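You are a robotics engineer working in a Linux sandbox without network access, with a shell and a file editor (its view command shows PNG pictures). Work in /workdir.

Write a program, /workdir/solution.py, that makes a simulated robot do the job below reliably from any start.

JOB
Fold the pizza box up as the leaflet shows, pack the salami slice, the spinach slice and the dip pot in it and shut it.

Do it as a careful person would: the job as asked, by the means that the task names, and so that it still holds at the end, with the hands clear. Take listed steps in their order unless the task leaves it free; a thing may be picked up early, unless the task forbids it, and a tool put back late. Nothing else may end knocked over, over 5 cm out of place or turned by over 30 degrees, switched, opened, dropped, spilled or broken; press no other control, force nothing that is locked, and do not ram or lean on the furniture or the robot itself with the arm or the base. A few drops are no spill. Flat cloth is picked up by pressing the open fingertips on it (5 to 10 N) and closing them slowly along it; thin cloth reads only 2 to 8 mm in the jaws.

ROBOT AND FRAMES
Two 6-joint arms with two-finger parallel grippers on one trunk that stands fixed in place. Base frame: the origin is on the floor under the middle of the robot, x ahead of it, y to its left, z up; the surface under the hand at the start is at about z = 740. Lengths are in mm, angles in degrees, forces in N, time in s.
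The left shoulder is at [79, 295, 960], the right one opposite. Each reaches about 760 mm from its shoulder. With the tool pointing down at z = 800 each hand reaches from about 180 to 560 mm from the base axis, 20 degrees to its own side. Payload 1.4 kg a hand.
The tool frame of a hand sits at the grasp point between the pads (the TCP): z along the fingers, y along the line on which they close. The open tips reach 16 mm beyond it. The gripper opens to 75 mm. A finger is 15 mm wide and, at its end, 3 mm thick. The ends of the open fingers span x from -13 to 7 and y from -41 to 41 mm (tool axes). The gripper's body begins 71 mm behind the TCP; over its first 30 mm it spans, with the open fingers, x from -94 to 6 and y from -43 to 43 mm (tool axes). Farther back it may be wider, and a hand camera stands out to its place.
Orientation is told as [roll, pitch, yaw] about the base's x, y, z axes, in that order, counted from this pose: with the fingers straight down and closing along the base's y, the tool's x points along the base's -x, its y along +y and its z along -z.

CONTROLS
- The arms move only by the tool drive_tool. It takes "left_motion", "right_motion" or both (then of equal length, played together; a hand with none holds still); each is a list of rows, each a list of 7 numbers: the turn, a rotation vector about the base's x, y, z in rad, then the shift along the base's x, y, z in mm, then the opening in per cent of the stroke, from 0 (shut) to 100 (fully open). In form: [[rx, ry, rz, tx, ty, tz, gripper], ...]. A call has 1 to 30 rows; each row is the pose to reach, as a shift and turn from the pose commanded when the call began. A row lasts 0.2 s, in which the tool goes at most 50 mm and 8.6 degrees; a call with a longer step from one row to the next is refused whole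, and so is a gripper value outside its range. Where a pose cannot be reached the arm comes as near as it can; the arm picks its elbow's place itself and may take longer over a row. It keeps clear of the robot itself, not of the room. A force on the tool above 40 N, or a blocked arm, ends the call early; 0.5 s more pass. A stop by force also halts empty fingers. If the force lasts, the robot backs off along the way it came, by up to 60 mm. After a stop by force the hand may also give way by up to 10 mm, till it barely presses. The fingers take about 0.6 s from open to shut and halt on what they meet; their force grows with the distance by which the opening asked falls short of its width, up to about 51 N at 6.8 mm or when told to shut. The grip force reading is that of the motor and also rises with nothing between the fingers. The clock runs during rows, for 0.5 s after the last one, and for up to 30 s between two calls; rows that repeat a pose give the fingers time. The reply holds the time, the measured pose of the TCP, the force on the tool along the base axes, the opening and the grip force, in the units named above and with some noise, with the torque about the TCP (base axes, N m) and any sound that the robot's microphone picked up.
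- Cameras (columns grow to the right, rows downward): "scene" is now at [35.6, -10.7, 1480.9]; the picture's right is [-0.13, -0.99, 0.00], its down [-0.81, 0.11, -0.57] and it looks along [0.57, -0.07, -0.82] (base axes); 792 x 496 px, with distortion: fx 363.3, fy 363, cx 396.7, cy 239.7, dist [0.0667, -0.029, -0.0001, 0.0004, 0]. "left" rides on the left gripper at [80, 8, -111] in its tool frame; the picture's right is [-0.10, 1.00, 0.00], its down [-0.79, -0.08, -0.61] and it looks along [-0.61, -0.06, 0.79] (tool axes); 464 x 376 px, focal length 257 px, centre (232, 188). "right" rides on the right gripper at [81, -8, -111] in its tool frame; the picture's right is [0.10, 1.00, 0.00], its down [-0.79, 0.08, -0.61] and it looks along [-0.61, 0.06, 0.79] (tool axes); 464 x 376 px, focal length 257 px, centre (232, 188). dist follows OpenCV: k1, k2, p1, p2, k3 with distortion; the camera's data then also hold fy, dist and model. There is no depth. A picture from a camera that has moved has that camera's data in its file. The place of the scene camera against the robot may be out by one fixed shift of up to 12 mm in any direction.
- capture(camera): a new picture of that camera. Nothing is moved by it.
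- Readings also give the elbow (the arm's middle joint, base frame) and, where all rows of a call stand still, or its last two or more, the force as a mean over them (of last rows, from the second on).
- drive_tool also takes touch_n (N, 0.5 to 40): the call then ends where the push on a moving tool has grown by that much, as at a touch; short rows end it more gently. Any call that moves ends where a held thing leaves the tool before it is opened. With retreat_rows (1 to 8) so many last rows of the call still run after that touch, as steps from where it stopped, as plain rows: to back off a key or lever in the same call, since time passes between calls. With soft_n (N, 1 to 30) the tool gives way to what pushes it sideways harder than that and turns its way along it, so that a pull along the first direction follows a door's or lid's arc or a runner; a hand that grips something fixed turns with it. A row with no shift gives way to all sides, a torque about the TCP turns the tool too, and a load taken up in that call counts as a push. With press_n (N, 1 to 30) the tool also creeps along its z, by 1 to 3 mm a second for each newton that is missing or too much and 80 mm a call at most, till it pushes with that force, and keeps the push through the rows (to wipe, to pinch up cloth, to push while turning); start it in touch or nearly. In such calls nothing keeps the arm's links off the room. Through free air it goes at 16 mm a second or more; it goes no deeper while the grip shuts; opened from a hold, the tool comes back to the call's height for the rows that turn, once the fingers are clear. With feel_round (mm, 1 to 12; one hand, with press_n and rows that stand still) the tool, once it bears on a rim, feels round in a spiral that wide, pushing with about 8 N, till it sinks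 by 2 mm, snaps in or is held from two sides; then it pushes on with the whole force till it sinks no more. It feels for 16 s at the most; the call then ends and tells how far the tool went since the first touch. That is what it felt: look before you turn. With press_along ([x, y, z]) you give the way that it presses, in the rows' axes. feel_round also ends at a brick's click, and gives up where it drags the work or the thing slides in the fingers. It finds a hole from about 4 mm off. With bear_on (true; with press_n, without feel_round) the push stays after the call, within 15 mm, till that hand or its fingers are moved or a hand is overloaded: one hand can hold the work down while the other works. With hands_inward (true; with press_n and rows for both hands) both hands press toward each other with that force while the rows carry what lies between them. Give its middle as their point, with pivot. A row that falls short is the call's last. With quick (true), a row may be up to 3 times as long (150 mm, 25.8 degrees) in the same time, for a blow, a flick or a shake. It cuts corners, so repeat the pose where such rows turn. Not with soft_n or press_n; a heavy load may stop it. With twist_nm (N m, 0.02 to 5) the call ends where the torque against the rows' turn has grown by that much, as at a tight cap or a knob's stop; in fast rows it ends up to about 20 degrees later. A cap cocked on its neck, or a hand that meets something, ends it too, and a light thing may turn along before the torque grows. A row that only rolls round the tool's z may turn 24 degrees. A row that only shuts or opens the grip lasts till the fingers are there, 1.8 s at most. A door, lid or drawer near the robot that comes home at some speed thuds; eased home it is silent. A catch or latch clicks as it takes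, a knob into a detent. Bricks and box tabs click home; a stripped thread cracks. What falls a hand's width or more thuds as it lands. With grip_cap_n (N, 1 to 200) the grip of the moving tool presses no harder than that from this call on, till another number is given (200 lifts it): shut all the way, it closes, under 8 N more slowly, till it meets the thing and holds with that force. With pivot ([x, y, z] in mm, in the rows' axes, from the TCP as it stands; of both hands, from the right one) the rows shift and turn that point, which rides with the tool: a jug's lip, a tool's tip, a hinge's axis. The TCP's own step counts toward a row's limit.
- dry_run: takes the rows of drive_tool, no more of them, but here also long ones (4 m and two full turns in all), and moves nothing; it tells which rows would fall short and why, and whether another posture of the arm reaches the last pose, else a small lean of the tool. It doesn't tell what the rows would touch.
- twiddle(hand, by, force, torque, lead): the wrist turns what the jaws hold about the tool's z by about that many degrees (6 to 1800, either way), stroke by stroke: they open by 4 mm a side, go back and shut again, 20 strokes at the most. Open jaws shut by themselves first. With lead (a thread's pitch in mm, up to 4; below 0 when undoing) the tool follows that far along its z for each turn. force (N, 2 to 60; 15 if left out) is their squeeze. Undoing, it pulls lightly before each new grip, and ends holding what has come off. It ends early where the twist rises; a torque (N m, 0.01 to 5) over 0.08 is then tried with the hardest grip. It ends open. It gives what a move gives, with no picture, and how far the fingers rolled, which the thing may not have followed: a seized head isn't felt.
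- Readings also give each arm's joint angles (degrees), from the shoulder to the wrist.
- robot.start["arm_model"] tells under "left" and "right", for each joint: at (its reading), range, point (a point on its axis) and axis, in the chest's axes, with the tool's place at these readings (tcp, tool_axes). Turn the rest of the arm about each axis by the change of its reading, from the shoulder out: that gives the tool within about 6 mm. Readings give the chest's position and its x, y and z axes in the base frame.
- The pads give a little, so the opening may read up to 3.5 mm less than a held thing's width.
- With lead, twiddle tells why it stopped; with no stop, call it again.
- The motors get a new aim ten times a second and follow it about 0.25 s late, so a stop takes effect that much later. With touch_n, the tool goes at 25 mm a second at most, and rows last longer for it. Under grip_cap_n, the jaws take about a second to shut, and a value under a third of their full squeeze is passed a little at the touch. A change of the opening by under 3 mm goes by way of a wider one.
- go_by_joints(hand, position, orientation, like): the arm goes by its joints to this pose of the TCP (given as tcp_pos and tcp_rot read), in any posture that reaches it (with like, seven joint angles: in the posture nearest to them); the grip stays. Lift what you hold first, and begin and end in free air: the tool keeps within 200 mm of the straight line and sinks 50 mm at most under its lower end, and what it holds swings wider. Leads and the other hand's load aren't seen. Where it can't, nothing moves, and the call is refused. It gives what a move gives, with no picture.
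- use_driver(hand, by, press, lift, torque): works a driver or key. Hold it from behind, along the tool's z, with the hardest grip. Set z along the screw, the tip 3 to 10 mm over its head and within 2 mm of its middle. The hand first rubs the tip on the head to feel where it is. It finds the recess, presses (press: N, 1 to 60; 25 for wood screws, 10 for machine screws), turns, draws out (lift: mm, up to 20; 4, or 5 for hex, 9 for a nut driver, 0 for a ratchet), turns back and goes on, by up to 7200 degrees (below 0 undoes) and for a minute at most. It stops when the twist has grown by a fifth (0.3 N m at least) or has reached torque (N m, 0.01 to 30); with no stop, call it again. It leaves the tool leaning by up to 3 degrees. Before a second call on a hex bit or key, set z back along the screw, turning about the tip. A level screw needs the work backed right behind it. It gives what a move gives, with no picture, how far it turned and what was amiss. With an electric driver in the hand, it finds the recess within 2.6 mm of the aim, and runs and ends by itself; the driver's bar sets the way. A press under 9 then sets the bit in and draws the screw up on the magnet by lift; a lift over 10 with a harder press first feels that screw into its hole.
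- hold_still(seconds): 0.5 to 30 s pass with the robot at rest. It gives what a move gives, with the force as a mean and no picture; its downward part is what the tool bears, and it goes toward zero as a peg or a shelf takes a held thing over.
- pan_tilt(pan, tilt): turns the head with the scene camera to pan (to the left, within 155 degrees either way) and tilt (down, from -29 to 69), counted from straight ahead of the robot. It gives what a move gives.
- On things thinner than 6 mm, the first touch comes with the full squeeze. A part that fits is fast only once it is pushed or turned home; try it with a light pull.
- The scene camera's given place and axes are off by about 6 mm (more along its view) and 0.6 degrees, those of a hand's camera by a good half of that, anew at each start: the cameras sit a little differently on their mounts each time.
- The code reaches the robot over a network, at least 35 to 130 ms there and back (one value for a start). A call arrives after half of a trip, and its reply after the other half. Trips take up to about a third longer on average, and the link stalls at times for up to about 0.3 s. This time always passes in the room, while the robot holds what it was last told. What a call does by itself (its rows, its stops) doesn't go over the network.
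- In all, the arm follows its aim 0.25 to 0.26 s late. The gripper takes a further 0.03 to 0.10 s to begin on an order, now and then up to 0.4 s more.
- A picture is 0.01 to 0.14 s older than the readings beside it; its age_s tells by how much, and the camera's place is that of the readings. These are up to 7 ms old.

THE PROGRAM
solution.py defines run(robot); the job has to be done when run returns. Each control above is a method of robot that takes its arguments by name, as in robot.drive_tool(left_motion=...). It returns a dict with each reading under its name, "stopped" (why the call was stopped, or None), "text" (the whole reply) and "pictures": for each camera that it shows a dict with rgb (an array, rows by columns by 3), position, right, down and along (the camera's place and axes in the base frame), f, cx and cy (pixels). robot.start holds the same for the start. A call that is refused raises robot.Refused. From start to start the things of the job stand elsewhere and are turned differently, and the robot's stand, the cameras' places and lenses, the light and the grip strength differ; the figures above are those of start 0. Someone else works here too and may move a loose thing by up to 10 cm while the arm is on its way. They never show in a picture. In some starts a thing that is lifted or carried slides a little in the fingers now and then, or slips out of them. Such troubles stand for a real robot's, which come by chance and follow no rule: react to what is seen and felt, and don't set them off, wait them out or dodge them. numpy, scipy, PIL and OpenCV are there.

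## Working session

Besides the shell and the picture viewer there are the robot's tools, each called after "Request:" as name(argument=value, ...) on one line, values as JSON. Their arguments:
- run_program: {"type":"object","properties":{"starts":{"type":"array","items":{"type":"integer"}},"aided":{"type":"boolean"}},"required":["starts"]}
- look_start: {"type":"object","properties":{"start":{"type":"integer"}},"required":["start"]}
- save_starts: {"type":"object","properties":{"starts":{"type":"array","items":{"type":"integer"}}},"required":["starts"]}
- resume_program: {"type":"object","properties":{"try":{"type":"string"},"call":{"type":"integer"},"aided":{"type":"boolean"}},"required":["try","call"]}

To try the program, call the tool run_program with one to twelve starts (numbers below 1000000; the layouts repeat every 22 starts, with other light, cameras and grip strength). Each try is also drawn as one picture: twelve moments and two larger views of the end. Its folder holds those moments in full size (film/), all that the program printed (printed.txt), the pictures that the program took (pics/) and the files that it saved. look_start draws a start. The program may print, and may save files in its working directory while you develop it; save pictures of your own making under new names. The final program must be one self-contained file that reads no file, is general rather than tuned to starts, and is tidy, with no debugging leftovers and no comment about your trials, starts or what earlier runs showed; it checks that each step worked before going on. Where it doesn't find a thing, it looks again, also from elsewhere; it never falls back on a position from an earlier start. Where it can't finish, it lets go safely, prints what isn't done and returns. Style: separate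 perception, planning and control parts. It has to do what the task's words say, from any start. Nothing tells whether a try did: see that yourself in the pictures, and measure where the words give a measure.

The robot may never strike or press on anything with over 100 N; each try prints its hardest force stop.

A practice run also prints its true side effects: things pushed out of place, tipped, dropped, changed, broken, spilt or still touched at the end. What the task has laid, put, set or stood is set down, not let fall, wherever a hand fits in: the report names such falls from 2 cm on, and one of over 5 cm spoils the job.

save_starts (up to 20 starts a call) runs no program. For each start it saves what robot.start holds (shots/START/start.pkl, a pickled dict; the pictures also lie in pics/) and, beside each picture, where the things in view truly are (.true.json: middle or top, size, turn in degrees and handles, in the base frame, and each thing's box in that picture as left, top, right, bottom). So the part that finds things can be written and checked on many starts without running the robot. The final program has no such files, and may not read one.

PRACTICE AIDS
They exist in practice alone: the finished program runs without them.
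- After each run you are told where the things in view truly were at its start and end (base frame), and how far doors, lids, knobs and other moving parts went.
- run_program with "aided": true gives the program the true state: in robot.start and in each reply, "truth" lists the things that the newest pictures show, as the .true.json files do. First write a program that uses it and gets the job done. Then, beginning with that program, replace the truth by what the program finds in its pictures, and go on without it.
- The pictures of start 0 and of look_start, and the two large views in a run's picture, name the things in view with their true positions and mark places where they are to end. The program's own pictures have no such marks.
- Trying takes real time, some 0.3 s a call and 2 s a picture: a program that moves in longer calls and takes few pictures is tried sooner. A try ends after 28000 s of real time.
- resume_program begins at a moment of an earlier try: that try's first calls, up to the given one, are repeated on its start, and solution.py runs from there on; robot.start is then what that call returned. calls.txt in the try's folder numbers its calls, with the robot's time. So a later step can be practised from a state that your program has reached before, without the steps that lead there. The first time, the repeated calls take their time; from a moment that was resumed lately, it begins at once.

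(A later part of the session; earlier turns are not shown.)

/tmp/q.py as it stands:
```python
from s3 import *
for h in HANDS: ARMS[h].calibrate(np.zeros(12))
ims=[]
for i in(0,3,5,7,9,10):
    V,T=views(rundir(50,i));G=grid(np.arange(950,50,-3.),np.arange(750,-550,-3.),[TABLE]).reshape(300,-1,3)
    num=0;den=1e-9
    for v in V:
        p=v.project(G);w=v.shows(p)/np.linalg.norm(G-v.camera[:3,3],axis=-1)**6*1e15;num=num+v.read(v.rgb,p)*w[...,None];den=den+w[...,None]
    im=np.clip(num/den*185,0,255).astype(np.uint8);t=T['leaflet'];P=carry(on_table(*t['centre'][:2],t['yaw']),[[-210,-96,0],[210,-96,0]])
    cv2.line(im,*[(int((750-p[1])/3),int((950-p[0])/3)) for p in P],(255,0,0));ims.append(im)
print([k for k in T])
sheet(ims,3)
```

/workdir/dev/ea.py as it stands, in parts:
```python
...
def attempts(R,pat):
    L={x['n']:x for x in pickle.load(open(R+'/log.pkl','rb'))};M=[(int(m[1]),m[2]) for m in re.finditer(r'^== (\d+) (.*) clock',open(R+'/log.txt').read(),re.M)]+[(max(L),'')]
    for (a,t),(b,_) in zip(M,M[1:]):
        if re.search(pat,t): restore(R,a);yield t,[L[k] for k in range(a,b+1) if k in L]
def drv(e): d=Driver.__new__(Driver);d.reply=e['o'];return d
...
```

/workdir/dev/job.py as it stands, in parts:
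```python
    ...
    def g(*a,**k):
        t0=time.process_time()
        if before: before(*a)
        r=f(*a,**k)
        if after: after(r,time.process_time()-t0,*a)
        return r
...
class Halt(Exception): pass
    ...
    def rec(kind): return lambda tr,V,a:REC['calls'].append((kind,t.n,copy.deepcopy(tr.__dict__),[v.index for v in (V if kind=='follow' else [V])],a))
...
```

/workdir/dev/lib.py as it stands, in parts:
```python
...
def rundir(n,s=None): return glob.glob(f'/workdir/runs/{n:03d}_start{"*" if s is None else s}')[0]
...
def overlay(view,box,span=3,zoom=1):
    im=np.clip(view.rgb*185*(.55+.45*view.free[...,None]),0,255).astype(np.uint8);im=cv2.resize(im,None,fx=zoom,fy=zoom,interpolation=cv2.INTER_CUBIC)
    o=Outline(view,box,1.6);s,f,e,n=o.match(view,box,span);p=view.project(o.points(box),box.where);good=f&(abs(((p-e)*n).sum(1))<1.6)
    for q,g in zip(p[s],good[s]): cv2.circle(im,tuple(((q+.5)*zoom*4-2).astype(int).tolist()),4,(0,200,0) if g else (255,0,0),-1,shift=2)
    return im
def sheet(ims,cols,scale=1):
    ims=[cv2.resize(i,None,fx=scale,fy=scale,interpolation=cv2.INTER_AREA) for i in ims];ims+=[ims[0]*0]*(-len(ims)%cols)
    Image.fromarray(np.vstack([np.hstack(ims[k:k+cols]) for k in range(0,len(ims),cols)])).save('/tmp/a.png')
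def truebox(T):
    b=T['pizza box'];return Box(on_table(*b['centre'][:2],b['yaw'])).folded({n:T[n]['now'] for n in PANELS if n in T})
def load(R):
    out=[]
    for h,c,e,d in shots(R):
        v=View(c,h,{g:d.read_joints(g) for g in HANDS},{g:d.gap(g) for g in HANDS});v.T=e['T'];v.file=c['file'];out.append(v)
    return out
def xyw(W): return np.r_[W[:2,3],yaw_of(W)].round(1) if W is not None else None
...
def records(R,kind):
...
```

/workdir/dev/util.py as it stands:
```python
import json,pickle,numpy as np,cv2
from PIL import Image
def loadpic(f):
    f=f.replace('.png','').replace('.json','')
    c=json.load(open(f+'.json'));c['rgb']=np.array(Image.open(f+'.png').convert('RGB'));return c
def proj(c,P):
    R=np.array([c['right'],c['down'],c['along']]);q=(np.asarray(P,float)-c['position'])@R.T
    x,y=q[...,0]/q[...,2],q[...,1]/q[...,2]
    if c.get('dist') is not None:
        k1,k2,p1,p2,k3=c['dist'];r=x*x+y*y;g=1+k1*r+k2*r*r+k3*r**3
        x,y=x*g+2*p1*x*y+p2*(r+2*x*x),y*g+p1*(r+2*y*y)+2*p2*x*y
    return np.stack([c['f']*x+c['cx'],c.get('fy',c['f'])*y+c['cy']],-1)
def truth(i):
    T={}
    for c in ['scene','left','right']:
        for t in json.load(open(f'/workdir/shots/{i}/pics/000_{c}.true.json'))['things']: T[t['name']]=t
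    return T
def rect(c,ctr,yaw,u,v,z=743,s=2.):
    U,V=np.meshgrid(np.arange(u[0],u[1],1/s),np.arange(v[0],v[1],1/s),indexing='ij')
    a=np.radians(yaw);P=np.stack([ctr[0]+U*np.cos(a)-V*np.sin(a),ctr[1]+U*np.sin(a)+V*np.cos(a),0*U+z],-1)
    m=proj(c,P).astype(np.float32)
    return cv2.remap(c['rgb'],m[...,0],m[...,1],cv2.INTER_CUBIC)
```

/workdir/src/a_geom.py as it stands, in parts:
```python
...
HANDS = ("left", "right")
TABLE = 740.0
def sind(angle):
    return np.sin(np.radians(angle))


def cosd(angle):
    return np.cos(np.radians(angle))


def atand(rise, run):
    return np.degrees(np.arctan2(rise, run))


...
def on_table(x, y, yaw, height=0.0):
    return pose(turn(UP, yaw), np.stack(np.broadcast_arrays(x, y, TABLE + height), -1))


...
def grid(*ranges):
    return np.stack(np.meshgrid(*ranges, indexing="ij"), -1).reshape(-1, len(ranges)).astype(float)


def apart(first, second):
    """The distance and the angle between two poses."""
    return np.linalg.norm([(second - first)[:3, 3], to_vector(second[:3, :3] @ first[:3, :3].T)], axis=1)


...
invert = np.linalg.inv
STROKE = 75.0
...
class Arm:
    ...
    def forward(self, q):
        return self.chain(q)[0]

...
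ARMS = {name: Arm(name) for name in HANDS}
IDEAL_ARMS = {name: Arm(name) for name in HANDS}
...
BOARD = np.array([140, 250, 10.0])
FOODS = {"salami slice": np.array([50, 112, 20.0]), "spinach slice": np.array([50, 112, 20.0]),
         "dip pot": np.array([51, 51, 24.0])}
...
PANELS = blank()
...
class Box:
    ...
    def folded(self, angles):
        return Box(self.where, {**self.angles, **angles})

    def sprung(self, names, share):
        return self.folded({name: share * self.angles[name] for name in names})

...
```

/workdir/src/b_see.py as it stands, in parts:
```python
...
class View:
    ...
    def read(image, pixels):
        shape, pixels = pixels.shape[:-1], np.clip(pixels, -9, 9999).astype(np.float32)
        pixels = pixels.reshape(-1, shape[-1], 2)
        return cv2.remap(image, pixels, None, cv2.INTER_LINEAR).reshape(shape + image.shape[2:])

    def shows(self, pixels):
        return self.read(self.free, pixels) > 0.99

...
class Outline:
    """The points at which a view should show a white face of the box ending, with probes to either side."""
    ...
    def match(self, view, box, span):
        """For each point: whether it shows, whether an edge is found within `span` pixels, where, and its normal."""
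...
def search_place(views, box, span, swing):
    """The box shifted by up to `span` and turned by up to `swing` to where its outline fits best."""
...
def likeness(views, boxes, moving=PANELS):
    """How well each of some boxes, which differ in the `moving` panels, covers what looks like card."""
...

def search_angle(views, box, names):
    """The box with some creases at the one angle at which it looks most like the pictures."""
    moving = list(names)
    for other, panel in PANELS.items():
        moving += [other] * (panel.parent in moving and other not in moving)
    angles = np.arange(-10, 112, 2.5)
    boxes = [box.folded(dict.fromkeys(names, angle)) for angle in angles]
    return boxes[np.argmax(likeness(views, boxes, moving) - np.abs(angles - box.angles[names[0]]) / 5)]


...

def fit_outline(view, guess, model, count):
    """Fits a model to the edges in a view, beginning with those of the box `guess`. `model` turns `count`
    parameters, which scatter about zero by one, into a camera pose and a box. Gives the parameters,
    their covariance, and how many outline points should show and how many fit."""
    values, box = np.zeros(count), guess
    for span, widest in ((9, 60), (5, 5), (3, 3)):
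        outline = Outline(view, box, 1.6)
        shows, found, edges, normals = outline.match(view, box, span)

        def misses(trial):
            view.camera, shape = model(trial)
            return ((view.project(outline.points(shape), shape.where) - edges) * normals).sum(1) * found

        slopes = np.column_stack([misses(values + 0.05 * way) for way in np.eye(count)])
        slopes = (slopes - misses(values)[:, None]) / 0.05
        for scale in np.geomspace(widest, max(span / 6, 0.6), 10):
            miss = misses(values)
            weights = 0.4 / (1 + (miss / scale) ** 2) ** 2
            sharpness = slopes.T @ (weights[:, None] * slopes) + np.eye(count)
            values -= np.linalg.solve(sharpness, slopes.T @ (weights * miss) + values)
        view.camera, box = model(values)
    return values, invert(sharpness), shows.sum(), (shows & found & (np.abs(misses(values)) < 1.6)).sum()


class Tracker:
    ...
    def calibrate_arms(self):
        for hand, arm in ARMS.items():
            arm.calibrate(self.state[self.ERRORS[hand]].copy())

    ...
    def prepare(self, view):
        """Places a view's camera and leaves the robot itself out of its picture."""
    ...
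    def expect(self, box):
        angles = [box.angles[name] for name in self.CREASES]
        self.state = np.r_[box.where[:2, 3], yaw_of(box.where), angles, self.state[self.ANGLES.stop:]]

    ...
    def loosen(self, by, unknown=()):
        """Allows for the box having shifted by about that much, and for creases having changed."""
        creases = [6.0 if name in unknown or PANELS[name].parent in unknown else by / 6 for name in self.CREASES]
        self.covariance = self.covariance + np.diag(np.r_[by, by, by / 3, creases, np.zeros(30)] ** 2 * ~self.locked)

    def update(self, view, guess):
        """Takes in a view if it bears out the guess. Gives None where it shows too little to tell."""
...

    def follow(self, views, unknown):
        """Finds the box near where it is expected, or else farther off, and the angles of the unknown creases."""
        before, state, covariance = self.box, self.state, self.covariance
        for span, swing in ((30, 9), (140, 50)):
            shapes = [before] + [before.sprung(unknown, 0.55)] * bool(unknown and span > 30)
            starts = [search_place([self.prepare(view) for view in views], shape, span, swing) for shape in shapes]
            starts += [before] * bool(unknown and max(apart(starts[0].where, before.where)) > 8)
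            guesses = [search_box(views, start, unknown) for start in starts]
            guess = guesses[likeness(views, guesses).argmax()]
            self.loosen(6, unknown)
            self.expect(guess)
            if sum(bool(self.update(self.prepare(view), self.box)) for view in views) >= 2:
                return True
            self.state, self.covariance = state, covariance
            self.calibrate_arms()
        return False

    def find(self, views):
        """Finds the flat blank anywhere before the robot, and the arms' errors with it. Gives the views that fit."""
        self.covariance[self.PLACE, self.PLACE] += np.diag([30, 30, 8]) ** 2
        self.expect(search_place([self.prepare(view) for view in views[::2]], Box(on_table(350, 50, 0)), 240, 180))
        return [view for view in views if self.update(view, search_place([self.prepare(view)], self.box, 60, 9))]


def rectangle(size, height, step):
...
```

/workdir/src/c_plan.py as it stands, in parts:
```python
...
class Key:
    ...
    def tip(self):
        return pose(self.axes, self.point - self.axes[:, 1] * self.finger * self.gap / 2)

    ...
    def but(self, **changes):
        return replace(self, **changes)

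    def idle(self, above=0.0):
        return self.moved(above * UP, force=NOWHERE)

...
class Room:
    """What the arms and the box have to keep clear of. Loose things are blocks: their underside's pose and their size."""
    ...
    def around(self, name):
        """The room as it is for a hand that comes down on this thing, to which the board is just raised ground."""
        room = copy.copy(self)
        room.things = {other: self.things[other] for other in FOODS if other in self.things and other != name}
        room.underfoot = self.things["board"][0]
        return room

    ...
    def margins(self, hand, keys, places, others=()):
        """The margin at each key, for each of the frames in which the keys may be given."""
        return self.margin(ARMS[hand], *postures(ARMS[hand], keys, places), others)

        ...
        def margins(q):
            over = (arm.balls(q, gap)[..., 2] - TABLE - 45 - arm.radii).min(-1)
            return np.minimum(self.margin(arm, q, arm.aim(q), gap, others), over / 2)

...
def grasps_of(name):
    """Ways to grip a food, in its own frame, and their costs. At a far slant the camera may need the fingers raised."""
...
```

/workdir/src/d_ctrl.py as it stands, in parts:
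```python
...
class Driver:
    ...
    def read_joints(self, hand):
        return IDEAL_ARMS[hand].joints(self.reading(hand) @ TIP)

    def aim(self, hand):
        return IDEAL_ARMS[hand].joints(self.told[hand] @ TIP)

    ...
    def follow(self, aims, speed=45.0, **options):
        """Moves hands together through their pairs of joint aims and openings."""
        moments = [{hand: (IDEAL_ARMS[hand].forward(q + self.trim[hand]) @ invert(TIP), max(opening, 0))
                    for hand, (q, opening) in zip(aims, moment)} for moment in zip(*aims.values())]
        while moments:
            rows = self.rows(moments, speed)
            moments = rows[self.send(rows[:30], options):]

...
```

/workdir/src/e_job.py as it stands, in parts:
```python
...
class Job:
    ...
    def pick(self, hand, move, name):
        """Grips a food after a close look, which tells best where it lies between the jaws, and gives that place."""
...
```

View /tmp/a.png

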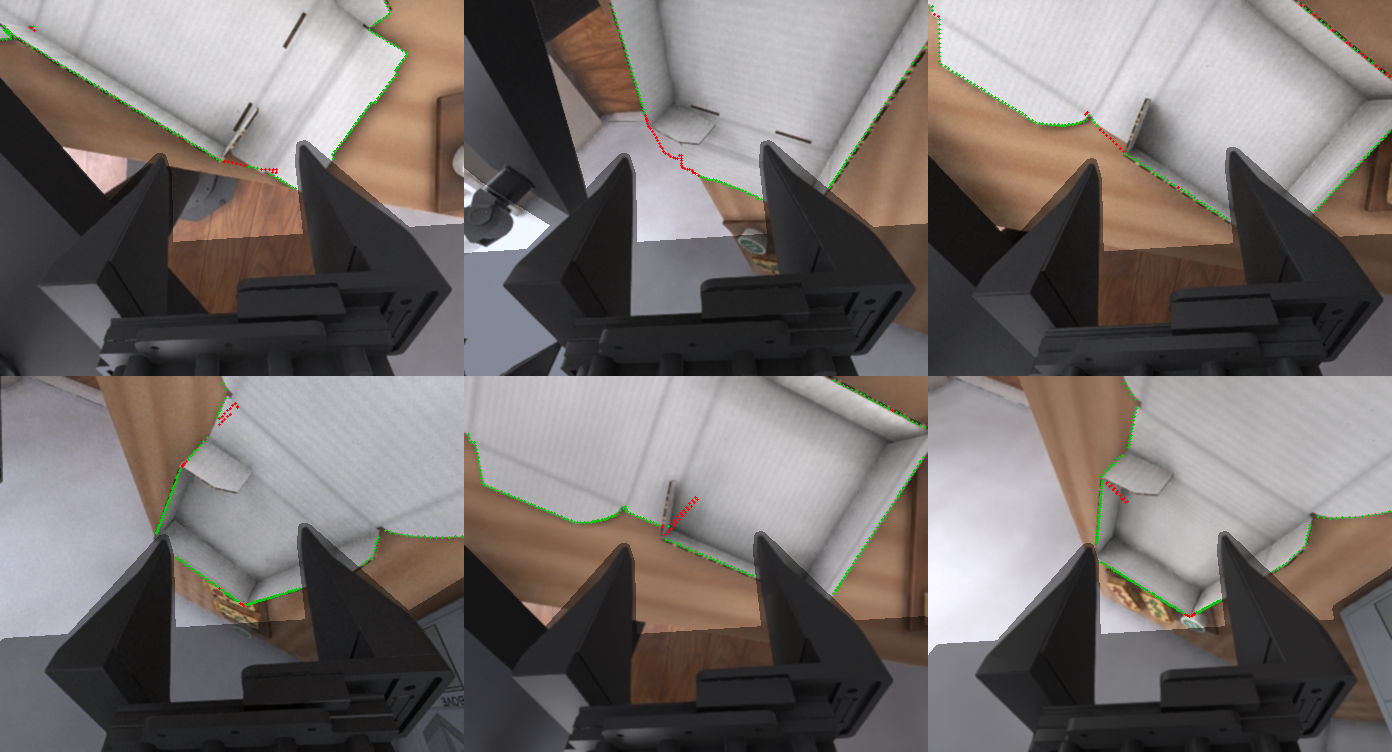

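```bash
cd /workdir/dev; cat > me.py <<'E'
from lib import *
import re
bad=[];N={}
for R in sorted(sum([glob.glob('/workdir/runs/%s_start*'%a) for a in sys.argv[1:]],[])):
    C={n:a for k,n,d,idx,a in pickle.load(open(R+'/rec.pkl','rb'))['calls'] if k=='follow'}
    for line in open(R+'/log.txt'):
        if line.startswith('M '):
            n=int(line.split()[1]);e=np.array(eval(re.search(r'err (\S+)',line)[1]))
            if np.abs(e*[1,1,2.5]).max()>5: bad.append((R[-2:],n,'place',*e))
            for name in C.get(n,()):
                s=''.join(w[0] for w in name.split());m=re.search(r' %s (-?\d+)\((-?\d+)\)'%s,line)
                if m:
                    N.setdefault(s,[]).append(int(m[1])-int(m[2]))
                    if abs(N[s][-1])>4: bad.append((R[-2:],n,s,m[1],m[2]))
print({k:(len(v),float(np.median(v))) for k,v in N.items()});print(' | '.join(' '.join(map(str,b)) for b in bad))
E
./py me.py 088 089
```

```text
{'ls': (144, -0.5), 'rs': (118, 0.0), 'iw': (58, -2.0), 'lfe': (25, 0.0), 'rfe': (36, 0.0), 'fw': (17, -1.0), 'wt': (17, 11.0), 'lbe': (36, 1.0), 'rbe': (32, 1.0), 'lf': (69, 0.0), 'llw': (89, 0.0), 'rlw': (84, 0.0), 'bw': (60, 0.0), 'l': (74, 0.0)}
22 324 wt 90 78 | 22 324 iw 90 101 | 25 385 wt 90 79 | 25 385 iw 90 100 | 26 426 wt 89 79 | 26 426 iw 90 100 | 28 363 wt 95 79 | 28 363 iw 90 100 | 35 446 wt 90 78 | 35 446 iw 90 101 | 37 364 wt 88 79 | 37 364 iw 87 100 | 38 172 rs 6 14 | 38 363 wt 73 79 | 38 363 iw 88 100 | 38 908 l 110 94 | 23 374 wt 90 79 | 23 374 iw 90 100 | 27 346 wt 93 78 | 27 346 iw 93 101 | 29 406 wt 87 78 | 30 379 wt 90 78 | 30 379 iw 90 100 | 30 688 rlw 10 4 | 31 258 lfe 20 85 | 31 276 lfe 10 85 | 31 293 lfe 9 85 | 31 310 lfe 10 85 | 31 330 lfe 9 85 | 31 346 lfe 9 85 | 33 389 wt 100 79 | 33 389 iw 90 100 | 44 495 wt 94 79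 | 44 495 iw 88 100 | 44 975 bw 21 26 | 44 975 l 63 23 | 46 396 fw 85 90 | 46 396 wt 88 79 | 46 396 iw 87 100 | 46 485 lbe 12 80 | 46 515 lbe 4 80 | 47 230 iw 6 11 | 47 375 wt 87 78 | 47 375 iw 88 100 | 47 793 bw 28 34 | 47 793 l 37 28 | 47 920 l 110 88 | 50 556 wt 88 79 | 50 556 iw 87 100 | 50 605 lbe 111 78 | 50 962 place -3.0 21.0 -2.6 | 50 1006 place 2.0 33.0 0.3 | 50 1006 bw 38 7 | 50 1114 l 3 15 | 50 1114 lf -2 54 | 50 1154 l -8 9 | 50 1154 lf 83 59 | 50 1178 l 20 8 | 50 1178 lf 5 63 | 50 1205 l -10 8 | 50 1205 lf 77 65 | 50 1230 l -10 7 | 50 1230 lf 7 66 | 50 1239 l -2 7 | 50 1272 l 87 7 | 50 1315 l 90 7 | 50 1315 lf 90 68 | 50 1364 l 16 8 | 50 1364 lf 5 73 | 50 1390 l 88 7 | 50 1416 l 95 7 | 57 393 wt 87 78 | 57 393 iw 88 101
```

```bash
cd /workdir/dev; cat ed.py; cat > /tmp/e1.py <<'E'
from ed import *
span('b','def search_angle(views, box, names):','def fit_outline(','''def crispness(views, boxes):
    """How well the outline of each of some boxes, whose place is known exactly, lies on edges in the pictures."""
    matches = [[Outline(view, box, 1.6).match(view, box, 2) for view in views] for box in boxes]
    return np.array([sum(found.sum() - 0.6 * shows.sum() for shows, found, _, _ in each) for each in matches])


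def search_angles(views, box, names, step=2.5, by_edges=False):
    """The box with one or two creases at the angles at which it looks most like the pictures; more turn as one."""
    moving = list(names)
    for other, panel in PANELS.items():
        moving += [other] * (panel.parent in moving and other not in moving)
    angles = grid(*[np.arange(-5, 108, step)] * (2 if len(names) == 2 else 1)) + np.zeros(len(names))
    angles = np.vstack([[box.angles[name] for name in names], angles])
    boxes = [box.folded(dict(zip(names, each))) for each in angles]
    scores = likeness(views, boxes, moving) - np.abs(angles - angles[0]).max(1) / 5
    return boxes[np.argmax(scores + 6 * crispness(views, boxes) if by_edges else scores)]


def search_box(views, box, unknown):
    """The box with its unknown creases and, in turn with them, its place fitted to the pictures."""
    if len(unknown) > 1:
        box = search_angles(views, box, unknown, 8)
    for _ in range(2):
        for name in unknown:
            box = search_angles(views, box, [name])
        box = search_place(views, box, 15, 5)
    return box


''')
span('b','    def follow(self, views, unknown):','    def find(self, views):','''    def follow(self, views, unknown):
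        """Finds the box near where it is expected, or else farther off, and the angles of the unknown creases."""
        def fit(guess):
            self.state, self.covariance = state, covariance
            self.loosen(6, unknown)
            self.expect(guess)
            return [view for view in views if self.update(self.prepare(view), self.box)]

        before, state, covariance = self.box, self.state, self.covariance
        for span, swing in ((30, 9), (140, 50)):
            shapes = [before] + [before.sprung(unknown, 0.55)] * bool(unknown and span > 30)
            starts = [search_place([self.prepare(view) for view in views], shape, span, swing) for shape in shapes]
            starts += [before] * bool(unknown and max(apart(starts[0].where, before.where)) > 8)
            guesses = [search_box(views, start, unknown) for start in starts]
            fitting = fit(guesses[likeness(views, guesses).argmax()])
            for name in unknown[-2:] if fitting else ():
                fitting = fit(search_angles(fitting or views, self.box, [name], 4, by_edges=True))
            if len(fitting) >= 2:
                return True
            self.state, self.covariance = state, covariance
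            self.calibrate_arms()
        return False

''')
E
./py /tmp/e1.py 2>&1 | tail -3; cat > vt.py <<'E'
from lib import *
import re
def test(R,pick):
    for n,t,views,names in records(R,'follow'):
        if pick(n,names):
            V=views();tb=truebox(V[-1].T);t0=time.time();ok=t.follow(V,names);e=xyw(invert(tb.where)@t.box.where);d=[(round(t.box.angles[k]),round(tb.angles[k])) for k in names]
            yield R[-2:],n,len(V),ok,e,names[:1],d,round(time.time()-t0,1),not ok or np.abs(e*[1,1,2.5]).max()>5 or any(abs(a-b)>4 for a,b in d[:1 if len(d)==3 else 2])
if '/' in sys.argv[1]:
    for a in sys.argv[1:]:
        r,s,k=map(int,a.split('/'))
        for o in test(rundir(r,s),lambda n,_:n==k): print(*o[:-1])
else:
    c=0
    for R in sorted(glob.glob('/workdir/runs/%s_start*'%sys.argv[1])):
        for o in test(R,lambda n,names:re.search(sys.argv[2],' '.join(names)) and n%int(sys.argv[3])==0):
            c+=1
            if o[-1]: print(*o[:-1],flush=True)
    print('count',c)
E
./py vt.py 89/31/258 89/31/276 89/46/485 89/46/515 89/50/605 89/44/975 89/50/962 89/50/1006 89/47/793 89/47/920 88/38/908 89/50/1272 89/50/1114 89/50/1390
```

```text
def sub(f,a,b,n=1):
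    import glob
    p=glob.glob(f'/workdir/src/{f}*.py')[0];s=open(p).read();assert s.count(a)==n,(f,s.count(a),a[:60]);open(p,'w').write(s.replace(a,b))
def span(f,a,z,b):
    """replace from a up to (not including) z"""
    import glob
    p=glob.glob(f'/workdir/src/{f}*.py')[0];s=open(p).read();assert s.count(a)==1,(f,s.count(a),a[:60]);i=s.index(a);j=s.index(z,i+1) if z else len(s);open(p,'w').write(s[:i]+b+s[j:])
31 258 2 True [-0.8  0.3 -0.3] ('left front ear',) [(86, 85)] 5.1
31 276 2 True [-0.8 -0.5 -0.4] ('left front ear',) [(86, 85)] 4.2
46 485 2 True [ 0.7  2.2 -0.1] ('left back ear',) [(81, 80)] 4.3
46 515 2 True [0.4 2.2 0.4] ('left back ear',) [(82, 80)] 3.8
50 605 2 True [0.2 2.2 0.9] ('left back ear',) [(79, 78)] 6.2
44 975 3 True [-2.1  1.7 -0.9] ('back wall',) [(26, 26), (23, 23)] 14.6
50 962 3 True [-3.3 20.7 -2.6] ('back wall',) [(6, 4), (33, 33)] 30.8
50 1006 3 False [-7.4 64.8  7. ] ('back wall',) [(5, 7), (31, 34)] 30.8
47 793 2 True [-0.7  3.3  0.5] ('back wall',) [(31, 34), (32, 28)] 20.6
47 920 2 True [0.2 2.3 0.9] ('back wall',) [(87, 87), (88, 88)] 6.6
38 908 2 True [-2.1  3.9  0.2] ('back wall',) [(89, 88), (93, 94)] 7.8
50 1272 2 True [0.3 0.6 0. ] ('lid',) [(90, 7), (68, 67)] 8.2
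50 1114 2 True [ 0.9  0.6 -0.1] ('lid',) [(8, 15), (3, 54)] 7.5
50 1390 2 True [0.5 0.5 0.6] ('lid',) [(91, 7), (68, 70)] 7.3
```

```bash
cd /workdir/dev; (nohup ./py vt.py 089 "." 3 > /tmp/vt.txt 2>&1 &); cat > vf.py <<'E'
from lib import *
ims=[]
for a in sys.argv[1:]:
    r,s,n=map(int,a.split('/'))
    _,t,views,names=[x for x in records(rundir(r,s),'follow') if x[0]<=n][-1];t.calibrate_arms();V=views();tb=truebox(V[-1].T)
    print('box err before',xyw(invert(tb.where)@t.box.where));ok=t.follow(V,names);print(ok,xyw(invert(tb.where)@t.box.where))
    ims+=[overlay(t.prepare(v),t.box) for v in V[:3]]
sheet(ims,3,.8)
E
./py vf.py 89/50/962 89/50/1006; ./lf 89 50 955 1010 | grep "^M"
```

```text
box err before [-15.6  91.9   4.9]
True [-3.3 20.7 -2.6]
box err before [-7.4 64.8  7. ]
False [-7.4 64.8  7. ]
M 962 l70/128~2 r60/178~0 l165/189~7 r60/182~0 l42/118~0 r60/211~4 l29/61~1 l17/45~0 r69/206~13 l28/61~0 r84/231~3 l54/109~0 l23/89~1 r155/180~10 l191/281~14 l14/96~0 err
M 970 l146/185~1 r237/279~9 err 2,0,0.8 lf 48(55) lbe 110(78)
M 981 l137/162~0 r190/207~2 err 1,2,0.0 lf 48(55) lbe 110(78)
M 1006 l61/80~2 r61/223~2 l69/88~1 r58/189~2 l53/66~1 r74/215~2 l31/50~1 err 2,33,0.3 bw 38(7) l 37(34) lf 41(55) lbe 109(78)
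```

View /tmp/a.png

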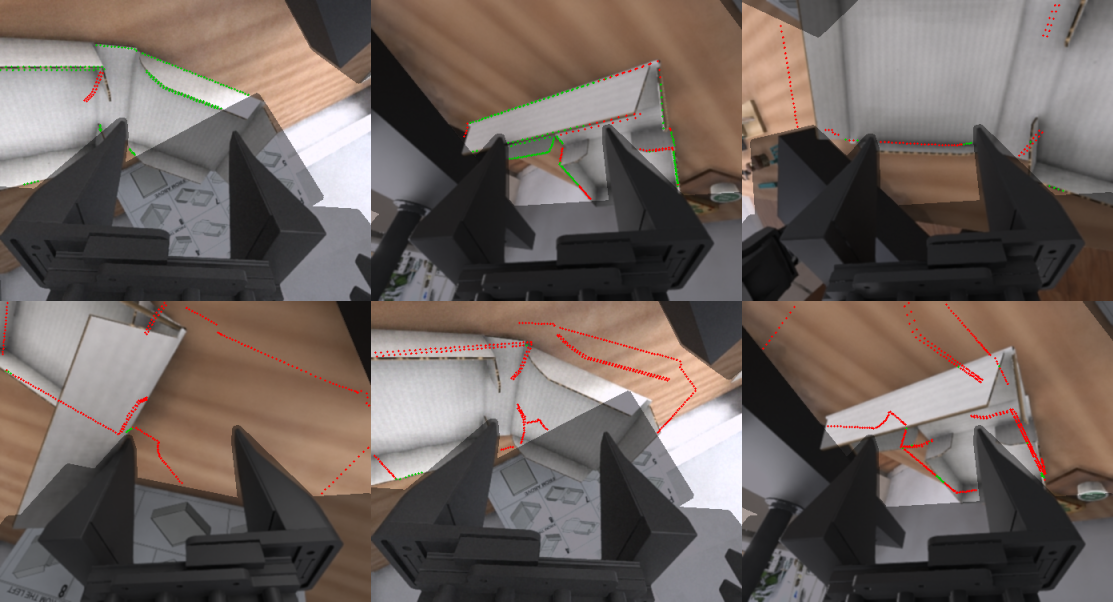

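```bash
cd /workdir/dev; ALL=1 W=120 ./lf 89 50 866 880 | head -16; W=150 ./lf 89 47 860 930 | cut -c1-150 | sed 's/ [lr][0-9]*\/[0-9]*~[0-9]*//g'
```

```text
866 l g0/46 F1,1,-3 @-5,219,28 r g0/45 F-1,-2,17 @-2,8,2 bw=6 l=36 left hand out of reach, approached as far as the arm 
PRINT Trying to raise the lid: a move ended early: out of reach.
867 l g0/46 F0,0,-1 @-6,220,28 r g0/45 F-1,-1,18 @-2,8,2 left hand out of reach, approached as far as the arm can: row 2
868 l g0/46 F0,0,0 @-5,220,28 r g0/45 F-2,0,17 @-2,8,2
869 r g0/45 F6,1,-1 @-1,-53,63 pb=414,127,28 l=35
870 r g0/45 F0,-1,1 @-280,-334,328 lbe=78
871 l g75/0 F0,0,-1 @-46,255,142 pb=451,79,20 bw=10 l=54
872 pb=452,78,20 l=53
874 l g75/0 F2,0,2 @-58,262,330 pb=452,71,21 bw=4 l=34
875 r g75/0 F-1,-1,0 @-125,121,152
877 r g75/0 F0,-2,0 @-252,-301,328
878 l g75/0 F-1,0,1 @5,298,130 pb=457,61,21/3 bw=3 l=31
880 l g75/0 F0,1,0 @-42,198,127 pb=475,40,25/3 lbe=77 l=29 lf=55
R 869 err -3,2,0.7 l 35(28)
F 870 spi 1 None
M 882 err -3,3,0.9 l 35(28)
F 885 spi 1 415,189,168.7 err 3,-1,-1.3
== 885 pack3 clock 1983
== 885 pack3 clock 1983
ST 9.5 410,100,20.0
SL left [-92.27401025 -40.          31.49001347] 9 410,100,20.0
R 887 err -3,2,0.8 l 35(28)
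890 l g2/55 F-1,0,0 @-95,-40,30 pb=451,153,-11
891 l g24/0 F0,0,-1 @-95,-36,95 pb=414,97,19 bw=33
M 895 err 0,4,0.9
A left 9.5 cost 0.0 5s
R 898 err 0,4,0.9
902 l g0/40 F1,4,6 @22,254,48 pb=415,91,22 lf=63 l=56
903 l g0/40 F0,4,12 @2,112,41 r g0/42 F5,-3,-2 @0,-96,36 pb=413,95,21 bw=90 rbe=90 wt=77 lbe=90 iw=102 lfe=91 lf=58 l=53
904 l g0/39 F-1,5,12 @2,111,41 r g0/42 F0,0,-1 @-2,-137,90 lfe=90
905 r g75/0 F-1,1,0 @-48,-79,267 pb=413,94,21
907 r g75/0 F0,0,1 @-136,9,228 pb=414,94,21
M 908 err 1,2,0.2 l 53(53) lf 58(58)
909 r g36/0 F6,1,1 @54,-134,144 pb=414,92,21
910 l g0/40 F-1,3,10 @3,112,40 r g36/0 F6,0,1 @55,-119,139 l=52
911 l g0/39 F-2,6,12 @3,111,40 r g36/0 F-7,-4,2 @49,-89,30 pb=415,91,21 lf=107 l=74
912 l g0/39 F0,0,11 @3,9,64 r g36/0 F2,0,2 @51,-92,25 pb=415,92,21 bw=87 lf=105 l=85
913 l g0/39 F0,0,8 @3,10,60 r g36/0 F4,0,0 @29,-122,99 pb=414,91,20 lf=90 llw=100 l=88
914 rlw=90
917 r g75/0 F1,0,0 @-105,-29,193 lbe=89
M 920 err -0,2,0.8 bw 87(87) l 110(88) lf 58(90)
== 920 pack3 clock 2109
== 920 pack3 clock 2109
A right 12.7 cost 1.0 0s
R 922 err -2,-4,0.2 l 111(88) lf 58(90)
923 r g0/36 F-10,-5,5 @-18,-60,54 rs=90 ls=90 lf=86 l=94
924 lf=85
926 r g75/0 F0,-1,-1 @-43,-22,224 bw=88 lbe=90
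M 929 err 3,1,0.8 bw 87(88) l 98(94) lf 58(85)
PRINT The box is folded, packed and shut.
```

```bash
cd /workdir/dev; W=150 ./sm 89 23 pack | head -3 | cut -c1-700;  W=150 ./sm 89 30 pack | sed -n 3,4p | cut -c1-700; W=150 ./sm 89 57 pack2 | sed -n 2,3p | cut -c1-700; W=150 ./sm 89 33 pack1 | cut -c1-600; cat > fm.py <<'E'
from lib import *
for R in sorted(glob.glob('/workdir/runs/%s_start*'%sys.argv[1])):
    L=pickle.load(open(R+'/log.pkl','rb'));P={};o=[]
    for e in L:
        for n in FOODS:
            if n in e['T']:
                c=np.array(e['T'][n]['centre']);d=np.linalg.norm(c-P.setdefault(n,c))
                if 2.5<d and c[2]>759 and c[2]<763: o.append('%d:%s%.0f'%(e['n'],n[:3],d));P[n]=c
    print(R[-2:],*o[:12])
E
./py fm.py 089
```

```text
#858 F 860 sal 1 611,-48,153.4 err -0,-3,0.4 | TROUBLE the salami slice cannot be reached | 
#860 F 862 sal 1 609,-49,153.0 err 1,-2,-0.0 | TROUBLE the salami slice cannot be reached | 
#936 F 938 dip 1 437,98,-32.0 err 0,-1,-101.0 | 
#938 F 940 spi 1 612,-69,-143.0 err -1,-2,180.0 | ST -3.0 370,100,30.0 | TROUBLE the box cannot be made out | 
#831 F 833 sal 1 687,12,-99.4 err 2,-1,179.6 | ST -5.4 430,40,40.0 | M 842 err -1,2,0.5 | 
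#842 F 844 sal 1 670,17,-103.8 err 3,0,-179.8 | ST -4.6 410,60,40.0 | TROUBLE the salami slice cannot be reached | 

#745 F 747 spi 1 617,-106,35.8 err -0,-1,-0.2 | ST -5.7 410,80,30.0 | M 759 err -1,1,-0.1 | 
#759 F 761 spi 1 593,-116,-143.8 err 1,-3,-179.8 | ST 2.6 410,20,30.0 | SL left [-92.2885511   40.          31.48963466] 9 410,20,30.0 | R 764 err -1,1,-0.1 | TROUBLE the box is not where it was | 
#765 M 769 err -0,0,-0.1 | F 772 spi 1 592,-113,-142.6 err 2,0,-178.6 | TROUBLE the spinach slice cannot be reached | 
#772 F 774 spi 1 592,-114,-143.0 err 1,-1,-179.0 | ST 4.2 410,20,30.0 | SL left [-92.29671307  40.          31.48941894] 9 410,20,30.0 | R 777 err -0,0,-0.1 | 783 l g2/57 F-1,2,0 @-92,40,31 pb=474,32,26 | 784 l g24/0 F1,0,-1 @-96,39,97 pb=413,23,29 | M 789 err -1,-0,0.2 | A right 4.2 | F 791 spi 1 590,-111,36.6 err 1,3,0.6 | R 799 err -1,-0,0.2 | F 800 spi 1 434,69,-150.9 err 0,0,-179.9 | M 811 err -0,-1,0.3 | F 813 spi 1 434,70,29.7 err -0,1,0.7 | 
23 818:sal36 818:spi35 818:dip36
27
29 600:sal6 600:spi6 600:dip6
30 943:sal9 943:spi9 944:sal4 944:spi4
31
32
33 750:sal27 750:spi28
44
46
47 866:spi3 914:dip206
50 1080:dip3
57 836:sal16
```

```bash
cd /workdir/dev; cat /tmp/vt.txt; cat > gm.py <<'E'
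from lib import *
room=Room();room.things['board']=(on_table(600,-300,0),BOARD);room=room.around('x');room.height=lambda p:p[...,2]-750
for name in('salami slice','dip pot'):
  G,C=grasps_of(name);tl=np.array([np.degrees(np.arccos(-g.axes[2,2])) for g in G]);K=[[g.idle(a).but(gap=STROKE) for g in G] for a in(0,60)]
  print(name)
  for d in range(500,741,20):
    o=[]
    for a in (range(-90,90,15) if 'sl' in name else [0]):
        W=on_table(60+d*cosd(20),-300+d*sind(20),20+a+90,10);m=np.min([room.margins('right',k,W) for k in K],0)
        o.append('%3.0f'%tl[m>4].min() if (m>4).any() else '  ~' if (m>1.5).any() else '  .')
    print(d,*o)
FIX=pickle.load(open('fix2.pkl','rb'))
for i in range(22):
    T=FIX[i][1];o=[]
    for n in FOODS:
        for h in HANDS:
            v=np.array(T[n]['centre'][:2])-ARMS[h].base[:2];o.append('%s%.0f'%(h[0],np.hypot(*v))+('/%+03.0f'%((T[n]['yaw']-atand(v[1],v[0])+90)%180-90) if 'sl' in n else ''))
        o.append('|')
    print('%2d'%i,*o)
E
./py gm.py
```

```text
salami slice
500   0   0   0   0   0   0   0   0   0   0   0   0
520   5   0   5   5  10  10  10  10  10   5   5   0
540  10   5  10  11  10  10  10  10  10  11  10   5
560  10  10  12  20  20  20  20  20  20  20  12  10
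580   .   .  13  21  20  20  20  20  20  21  13   .
600   .   .  24  28  28  28  28  28  28  28  24   .
620   .   .   ~  35  28  28  28  28  28  35  51   .
640   .   .   .  41  35  35  35  35  35  41   .   .
660   .   .   .  46  41  35  35  35  41  46   .   .
680   .   .   .   .  46  41  41  41  46   .   .   .
700   .   .   .   .   ~  46  46  46  51   .   .   .
720   .   .   .   .   .  51  51  51   .   .   .   .
740   .   .   .   .   .   .   .   .   .   .   .   .
dip pot
500   0
520   0
540   5
560  10
580  13
600  16
620  35
640  36
660  41
680  46
700  51
720   .
740   .
 0 l651/-13 r564/-72 | l682/-27 r652/-80 | l717 r737 |
 1 l616/-82 r584/+38 | l706/-89 r641/+38 | l793 r705 |
 2 l657/-79 r552/+42 | l747/-86 r613/+43 | l834 r683 |
 3 l615/+09 r736/-42 | l632/+12 r675/-43 | l665 r627 |
 4 l735/-78 r615/+50 | l646/-82 r552/+38 | l561 r494 |
 5 l727/+70 r598/+17 | l646/+60 r583/+02 | l566 r575 |
 6 l697/+21 r550/-36 | l676/+07 r611/-48 | l662 r674 |
 7 l561/-77 r512/+35 | l649/-85 r564/+37 | l736 r627 |
 8 l694/-21 r686/-72 | l663/-19 r599/-76 | l648 r517 |
 9 l795/-71 r628/+61 | l708/-75 r554/+50 | l627 r484 |
10 l625/-04 r468/-69 | l642/-18 r554/-77 | l666 r638 |
11 l718/-19 r675/-70 | l689/-18 r590/-73 | l677 r510 |
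12 l721/-18 r714/-67 | l695/-17 r631/-70 | l684 r553 |
13 l690/+16 r699/-35 | l716/+17 r647/-35 | l754 r609 |
14 l742/+31 r652/-19 | l704/+18 r692/-32 | l672 r735 |
15 l815/-69 r530/+64 | l730/-72 r454/+53 | l651 r381 |
16 l710/-39 r413/+83 | l773/-50 r501/+79 | l837 r589 |
17 l679/-02 r723/-52 | l678/+00 r652/-54 | l692 r589 |
18 l837/+83 r594/+37 | l748/+76 r548/+23 | l662 r510 |
19 l700/+17 r643/-36 | l727/+18 r590/-35 | l768 r554 |
20 l718/+05 r694/-45 | l727/+06 r629/-46 | l749 r576 |
21 l571/-90 r575/+27 | l661/+85 r618/+29 | l749 r672 |
```

```bash
cd /workdir/dev; cat /tmp/vt.txt; cat rs.py q.py; W=110 ./lf 89 23 | grep -E "^ST|^SL| pb=" | awk '/^ST/{printf "\n%s:",$0} / pb=/{match($0,/pb=[-0-9,\/]*/); s=substr($0,RSTART+3,RLENGTH-3); if(c++%1==0)last=s; n=$1} /^ST/{printf " (before %s %s)",n,last}'; grep ^FIX ../runs/089_start23/log.txt
```

```text
from pm import *
for i in map(int,sys.argv[1:]):
    job,m=oracle(i);job.survey();box=job.box
    for s in job.steps[:-1]: box=box.folded(s.leaves)
    box=replace(box,where=on_table(400,60,25)) if job.room.space(box.cloud(),BEARING,on_table(400,60,25))>0 else box
    task=raise_task(box);t0=time.time();mm,g=find_station(job.room,box,task,[]);o=choose(job.room,task,g)
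    print(i,round(mm,1),xyw(g),'cost %.1f'%o.cost,o.move.slide,round(yaw_of(pose(o.move.swing,NOWHERE))),job.room.margins(o.hand,o.keys,g).round().astype(int),'%.0fs'%(time.time()-t0),flush=True)
from pm import *
def scan(room,task,tag,n=6):
    places = on_table(*grid(np.arange(210, 700, 20), np.arange(-300, 400, 20), np.arange(0, 360, 10)).T)
    sp=np.concatenate([room.space(task.cloud[::4],task.needs,p) for p in np.array_split(places,20)]);ok=sp>6;P=places[ok]
    r=np.max([room.rate(o.hand,o.keys,P) for o in task.options],0);print(tag,ok.sum(),(r>4).sum(),end=': ')
    for _ in range(n):
        k=r.argmax();print(xyw(P[k]).astype(int),'%.0f/%.0f s%.0f'%(r[k],choose(room,task,P[k]).margin,sp[ok][k]),end=' | ');o=invert(P[k])@P;r[np.hypot(o[:,0,3],o[:,1,3])+2*abs(yaw_of(o))<60]=-99
    print(flush=True)
if __name__=='__main__':
  for i in map(int,sys.argv[1:]):
    job,m=oracle(i);job.survey();box=job.box;room=job.room
    for s in job.steps[:-1]: box=box.folded(s.leaves)
    task=raise_task(box);task.needs=np.vstack([BEARING[:4],[(0,140,0)]]);scan(room,task,'full')
    for o in task.options: o.keys=o.keys[4:-1]
    task.cloud=cloud_of(*[box.folded({"back wall": wall, "lid": lid}) for wall, lid in ((0, 45), (88, 28))]);scan(room,task,'wall')
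    scan(room,shut_task(box.folded({'back wall':35,'lid':40})),'shut')

ST 15.6 330,220,50.0: (before 248 388,240,54)
ST 9.5 430,180,70.0: (before 366 334,221,50)
ST 12.9 490,140,40.0: (before 461 444,190,75)
ST 12.5 430,120,30.0: (before 711 486,144,41)
ST 9.9 410,100,20.0: (before 821 460,51,26)FIX 601,-389,-44.6 519,360,-46.2 650,-66,-116.6 err 1,-0,0.8 -3,-8,1.4
```

```bash
cd /workdir/dev; W=110 ./lf 89 23 795 822 | sed 's/ [lr][0-9]*\/[0-9]*~[0-9]*//g'; cat > dr.py <<'E'
from ea import *
for R in sorted(glob.glob('/workdir/runs/%s_start*'%sys.argv[1])):
    o=[]
    for t,E in attempts(R,'side|wing|flap|inner'):
        n=t[9:];A=[e['T'][n]['now'] if n in e['T'] else 0 for e in E]
        h=min(HANDS,key=lambda h:min(drv(e).tip(h)[2,3] for e in E[-14:]));ks=[k for k,e in enumerate(E) if drv(e).tip(h)[2,3]<TABLE+26 and k>len(E)-17]
        if not ks: continue
        d=xyw(invert(truebox(E[ks[0]]['T']).where)@truebox(E[-1]['T']).where)
        if np.abs(d*[1,1,3]).max()>25: o.append('%s %.0f>%.0f>%.0f %s'%(''.join(w[0] for w in n.split()),A[0],max(A),A[-1],d.round().astype(int)))
    print(R[-2:],' | '.join(o))
E
./py dr.py 089
```

```text
801 l g36/0 F1,1,15 @66,254,12 pb=434,122,30 rlw=104
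802 l g13/0 F5,3,12 @57,256,7 pb=434,120,30 rlw=145
803 rlw=149
804 l g75/0 F4,0,-1 @102,256,88 pb=433,120,30 rlw=83
M 808 err 0,2,0.9 rlw 84(83)
== 808 raise the lid clock 1800
A left 9.1 cost 1.3 0s
R 811 err 1,3,0.9
R 814 err 0,2,0.8
817 l g0/37 F1,2,1 @22,233,87 r g0/39 F0,-2,18 @1,-23,-1 pb=449,89,25 l=43
818 l g0/37 F1,16,13 @14,238,47 r g0/39 F0,-6,18 @6,1,-1 pb=466,40,26 l=37 lf=80
819 l g0/37 F0,2,0 @1,169,54 r g0/40 F0,-8,17 @5,19,0 pb=461,49,26 bw=10 l=63
820 l g0/37 F0,1,-2 @-16,347,122 r g0/39 F-2,-4,18 @5,16,-1 bw=0 lf=52
821 r g0/40 F4,1,-1 @10,36,70 pb=460,51,26
822 r g0/40 F1,0,1 @-269,-257,325 l=22
23 
27 
29 
30 
31 
32 
33 
44 rs 75>107>75 [-28   2  -3]
46 ls 61>109>62 [43  8  4]
47 
50 
57 
```

```bash
cd /workdir/dev; cat /tmp/vt.txt; cat > bl.py <<'E'
from ea import *
out=[]
for R in sorted(glob.glob('/workdir/runs/08[89]_start*')):
    L=pickle.load(open(R+'/log.pkl','rb'));B={(int(m[1]),m[2]):m[3] for m in re.finditer(r'^(\d+) .*\((left|right) hand\): the arm was blocked(.{6})',open(R+'/log.txt').read(),re.M)}
    for e in L:
        for h in HANDS:
            F=np.array(e['o'].get(h+'_wrist_force',[0,0,0]))
            if np.linalg.norm(F)>8 or (e['n'],h) in B:
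                A=IDEAL_ARMS[h];q=drv(e).read_joints(h);tip=A.forward(q);a=A.aim(q,-F,tip[:3,3])
                out.append((apart(A.forward(a),tip)[0],np.abs(a-q).max(),B.get((e['n'],h)),R[-2:],e['n'],h[0],F.round(),q.round()))
for o in out:
    if o[2] and o[3]!='50': print('%.0f %.1f'%o[:2],*o[2:])
seen=set()
for o in sorted(out,key=lambda o:-o[0]):
    if not o[2] and (o[3],o[4]//30) not in seen and len(seen)<6: seen.add((o[3],o[4]//30));print('ok %.0f %.1f'%o[:2],*o[3:])
E
./py bl.py; ALL=1 W=200 ./lf 89 27 382 384;  ALL=1 W=200 ./lf 89 27 395 403 | cut -c1-110
```

```text
9 1.3  (hand 24 242 l [-0. -1. -1.] [ 37.  40. 118. -19.  87. -93.]
4 0.3  (hand 28 209 l [-0. -0.  0.] [ 10.  41. 119. -20.  86.  89.]
5 0.9  (hand 28 229 l [ 1.  0. -1.] [ 10.  39. 123. -22.  86.  90.]
11 1.3  (hand 35 267 l [ 1. -0.  0.] [ 24.  40. 120. -22.  87.  86.]
7 1.0  (hand 35 300 l [ 1. -1. -0.] [ 23.  40. 119. -21.  87.  86.]
4 0.5  (arm  35 887 r [0. 0. 0.] [ 72.  47.  83.  39. 108. -95.]
19 3.0  (arm  35 926 r [-1. -2. -0.] [ 73.  48.  82.  40. 110. -95.]
7 1.2  (arm  35 966 r [-0. -1.  0.] [ 73.  47.  82.  39. 110. -95.]
20 2.0  (hand 37 259 l [-1. -1.  2.] [  50.   37.  123.  -23.   83. -104.]
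9 1.2  (hand 38 703 l [-1.  0.  0.] [  1.  40. 121. -18.  84. -92.]
6 0.8 ; the  38 734 l [-1.  0.  1.] [  1.  39. 122. -20.  84. -92.]
11 1.5  (hand 38 746 l [ 2.  0. -0.] [-14.  40. 125. -25.  73.  77.]
11 1.2  (hand 23 228 l [1. 0. 0.] [  20.   41.  117.  -18.   79. -101.]
15 1.5  (hand 23 247 l [-0. -1.  2.] [  20.   40.  118.  -18.   79. -101.]
9 0.8  (hand 27 383 r [0. 1. 0.] [  49.   71.   61.    7.   76. -106.]
28 4.3 ; the  27 403 r [ 2.  2. -0.] [ 48.  72.  46.  32.  79. -64.]
23 3.8  (hand 27 404 r [ 2.  2. -1.] [ 48.  72.  45.  34.  79. -65.]
20 3.2  (hand 27 416 r [ 3.  2. -1.] [ 45.  66.  62.   9.  76. -15.]
16 2.5  (hand 27 428 r [ 2.  1. -1.] [ 45.  66.  62.  10.  76. -15.]
10 1.5  (hand 27 440 r [ 1.  1. -1.] [ 45.  66.  62.   9.  76. -15.]
30 4.2  (hand 27 452 r [2. 2. 0.] [ 49.  72.  46.  32.  82. -60.]
10 1.9 ; the  29 484 r [ 1.  1. -1.] [ 45.  74.  42.  41.  64. -86.]
16 2.2  (hand 29 485 r [1. 1. 0.] [ 45.  74.  40.  41.  65. -86.]
10 0.9 ; the  29 560 r [ 1. -0.  1.] [ 44.  47.  95.   6.  77. -70.]
8 1.1  (hand 30 243 l [-2. -0.  1.] [  34.   41.  120.  -14.   81. -101.]
5 0.8  (hand 30 263 l [ 2. -1. -2.] [  34.   38.  124.  -18.   81. -102.]
20 2.5  (hand 33 247 l [ 1. -3. -1.] [  41.   40.  120.  -15.   77. -106.]
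17 2.0  (hand 33 266 l [-2.  0. -0.] [  41.   38.  122.  -15.   76. -107.]
18 2.3  (hand 46 231 l [ 3. -1. -1.] [ 36.  41. 118. -21.  86. -93.]
8 0.6  (hand 46 253 l [-1.  0.  2.] [ 36.  39. 121. -22.  86. -93.]
11 1.0  (hand 57 260 l [0. 0. 1.] [ 37.  40. 118. -21.  95. -84.]
ok 164 17.1 35 319 l [-1.  1. 20.] [ 23.  39. 120. -18.  87.  86.]
ok 164 17.4 57 240 l [ 1. -1. 17.] [ 24.  40. 118. -19.  87.  86.]
ok 158 18.5 26 265 l [ 2. -0. 18.] [ 27.  33. 134. -28.  87.  85.]
ok 146 14.4 27 395 r [ 3.  4. 12.] [ 48.  71.  47.  33.  79. -64.]
ok 142 13.2 23 452 r [ 3.  3. 11.] [49. 71. 48. 26. 99. 63.]
ok 138 13.5 35 266 l [ 6. -4. 16.] [25. 59. 66. 47. 91. 85.]
383 r g0/46 F1,0,0 @53,-47,7 iw=102 stopped in row 19 (right hand): the arm was blocked (hand on something outside); the commanded pose is now the measured one
PRINT Trying to fold the right back ear: a move ended early: stopped in row 19 (right hand): the arm was blocked (hand on something outside); the commanded pose is now the measured one.
384 r g0/46 F5,-2,-2 @-17,-43,59 pb=433,177,70
395 r g0/46 F5,-2,12 @-3,-44,3
396 l g36/0 F-1,1,0 @96,132,81
R 397 l156/171~1 err 1,1,-0.2
398 l g36/0 F-1,0,2 @96,131,58 r g0/46 F1,-2,14 @-3,-43,2
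399 l g36/0 F-1,1,0 @96,133,55
400 l g36/0 F-1,1,0 @97,131,56
401 l g12/0 F0,-1,0 @97,131,31 r g0/46 F2,-1,13 @-3,-43,2
402 l g3/61 F-2,0,0 @93,132,31 pb=433,179,69 rs=88
403 l g2/60 F-1,0,0 @58,78,32 r g0/46 F3,-1,0 @3,-46,8 pb=432,185,66 rbe=113 wt=77 stopped in row 17 (right ha
PRINT Trying to fold the right back ear: a move ended early: stopped in row 17 (right hand): the arm was block
```

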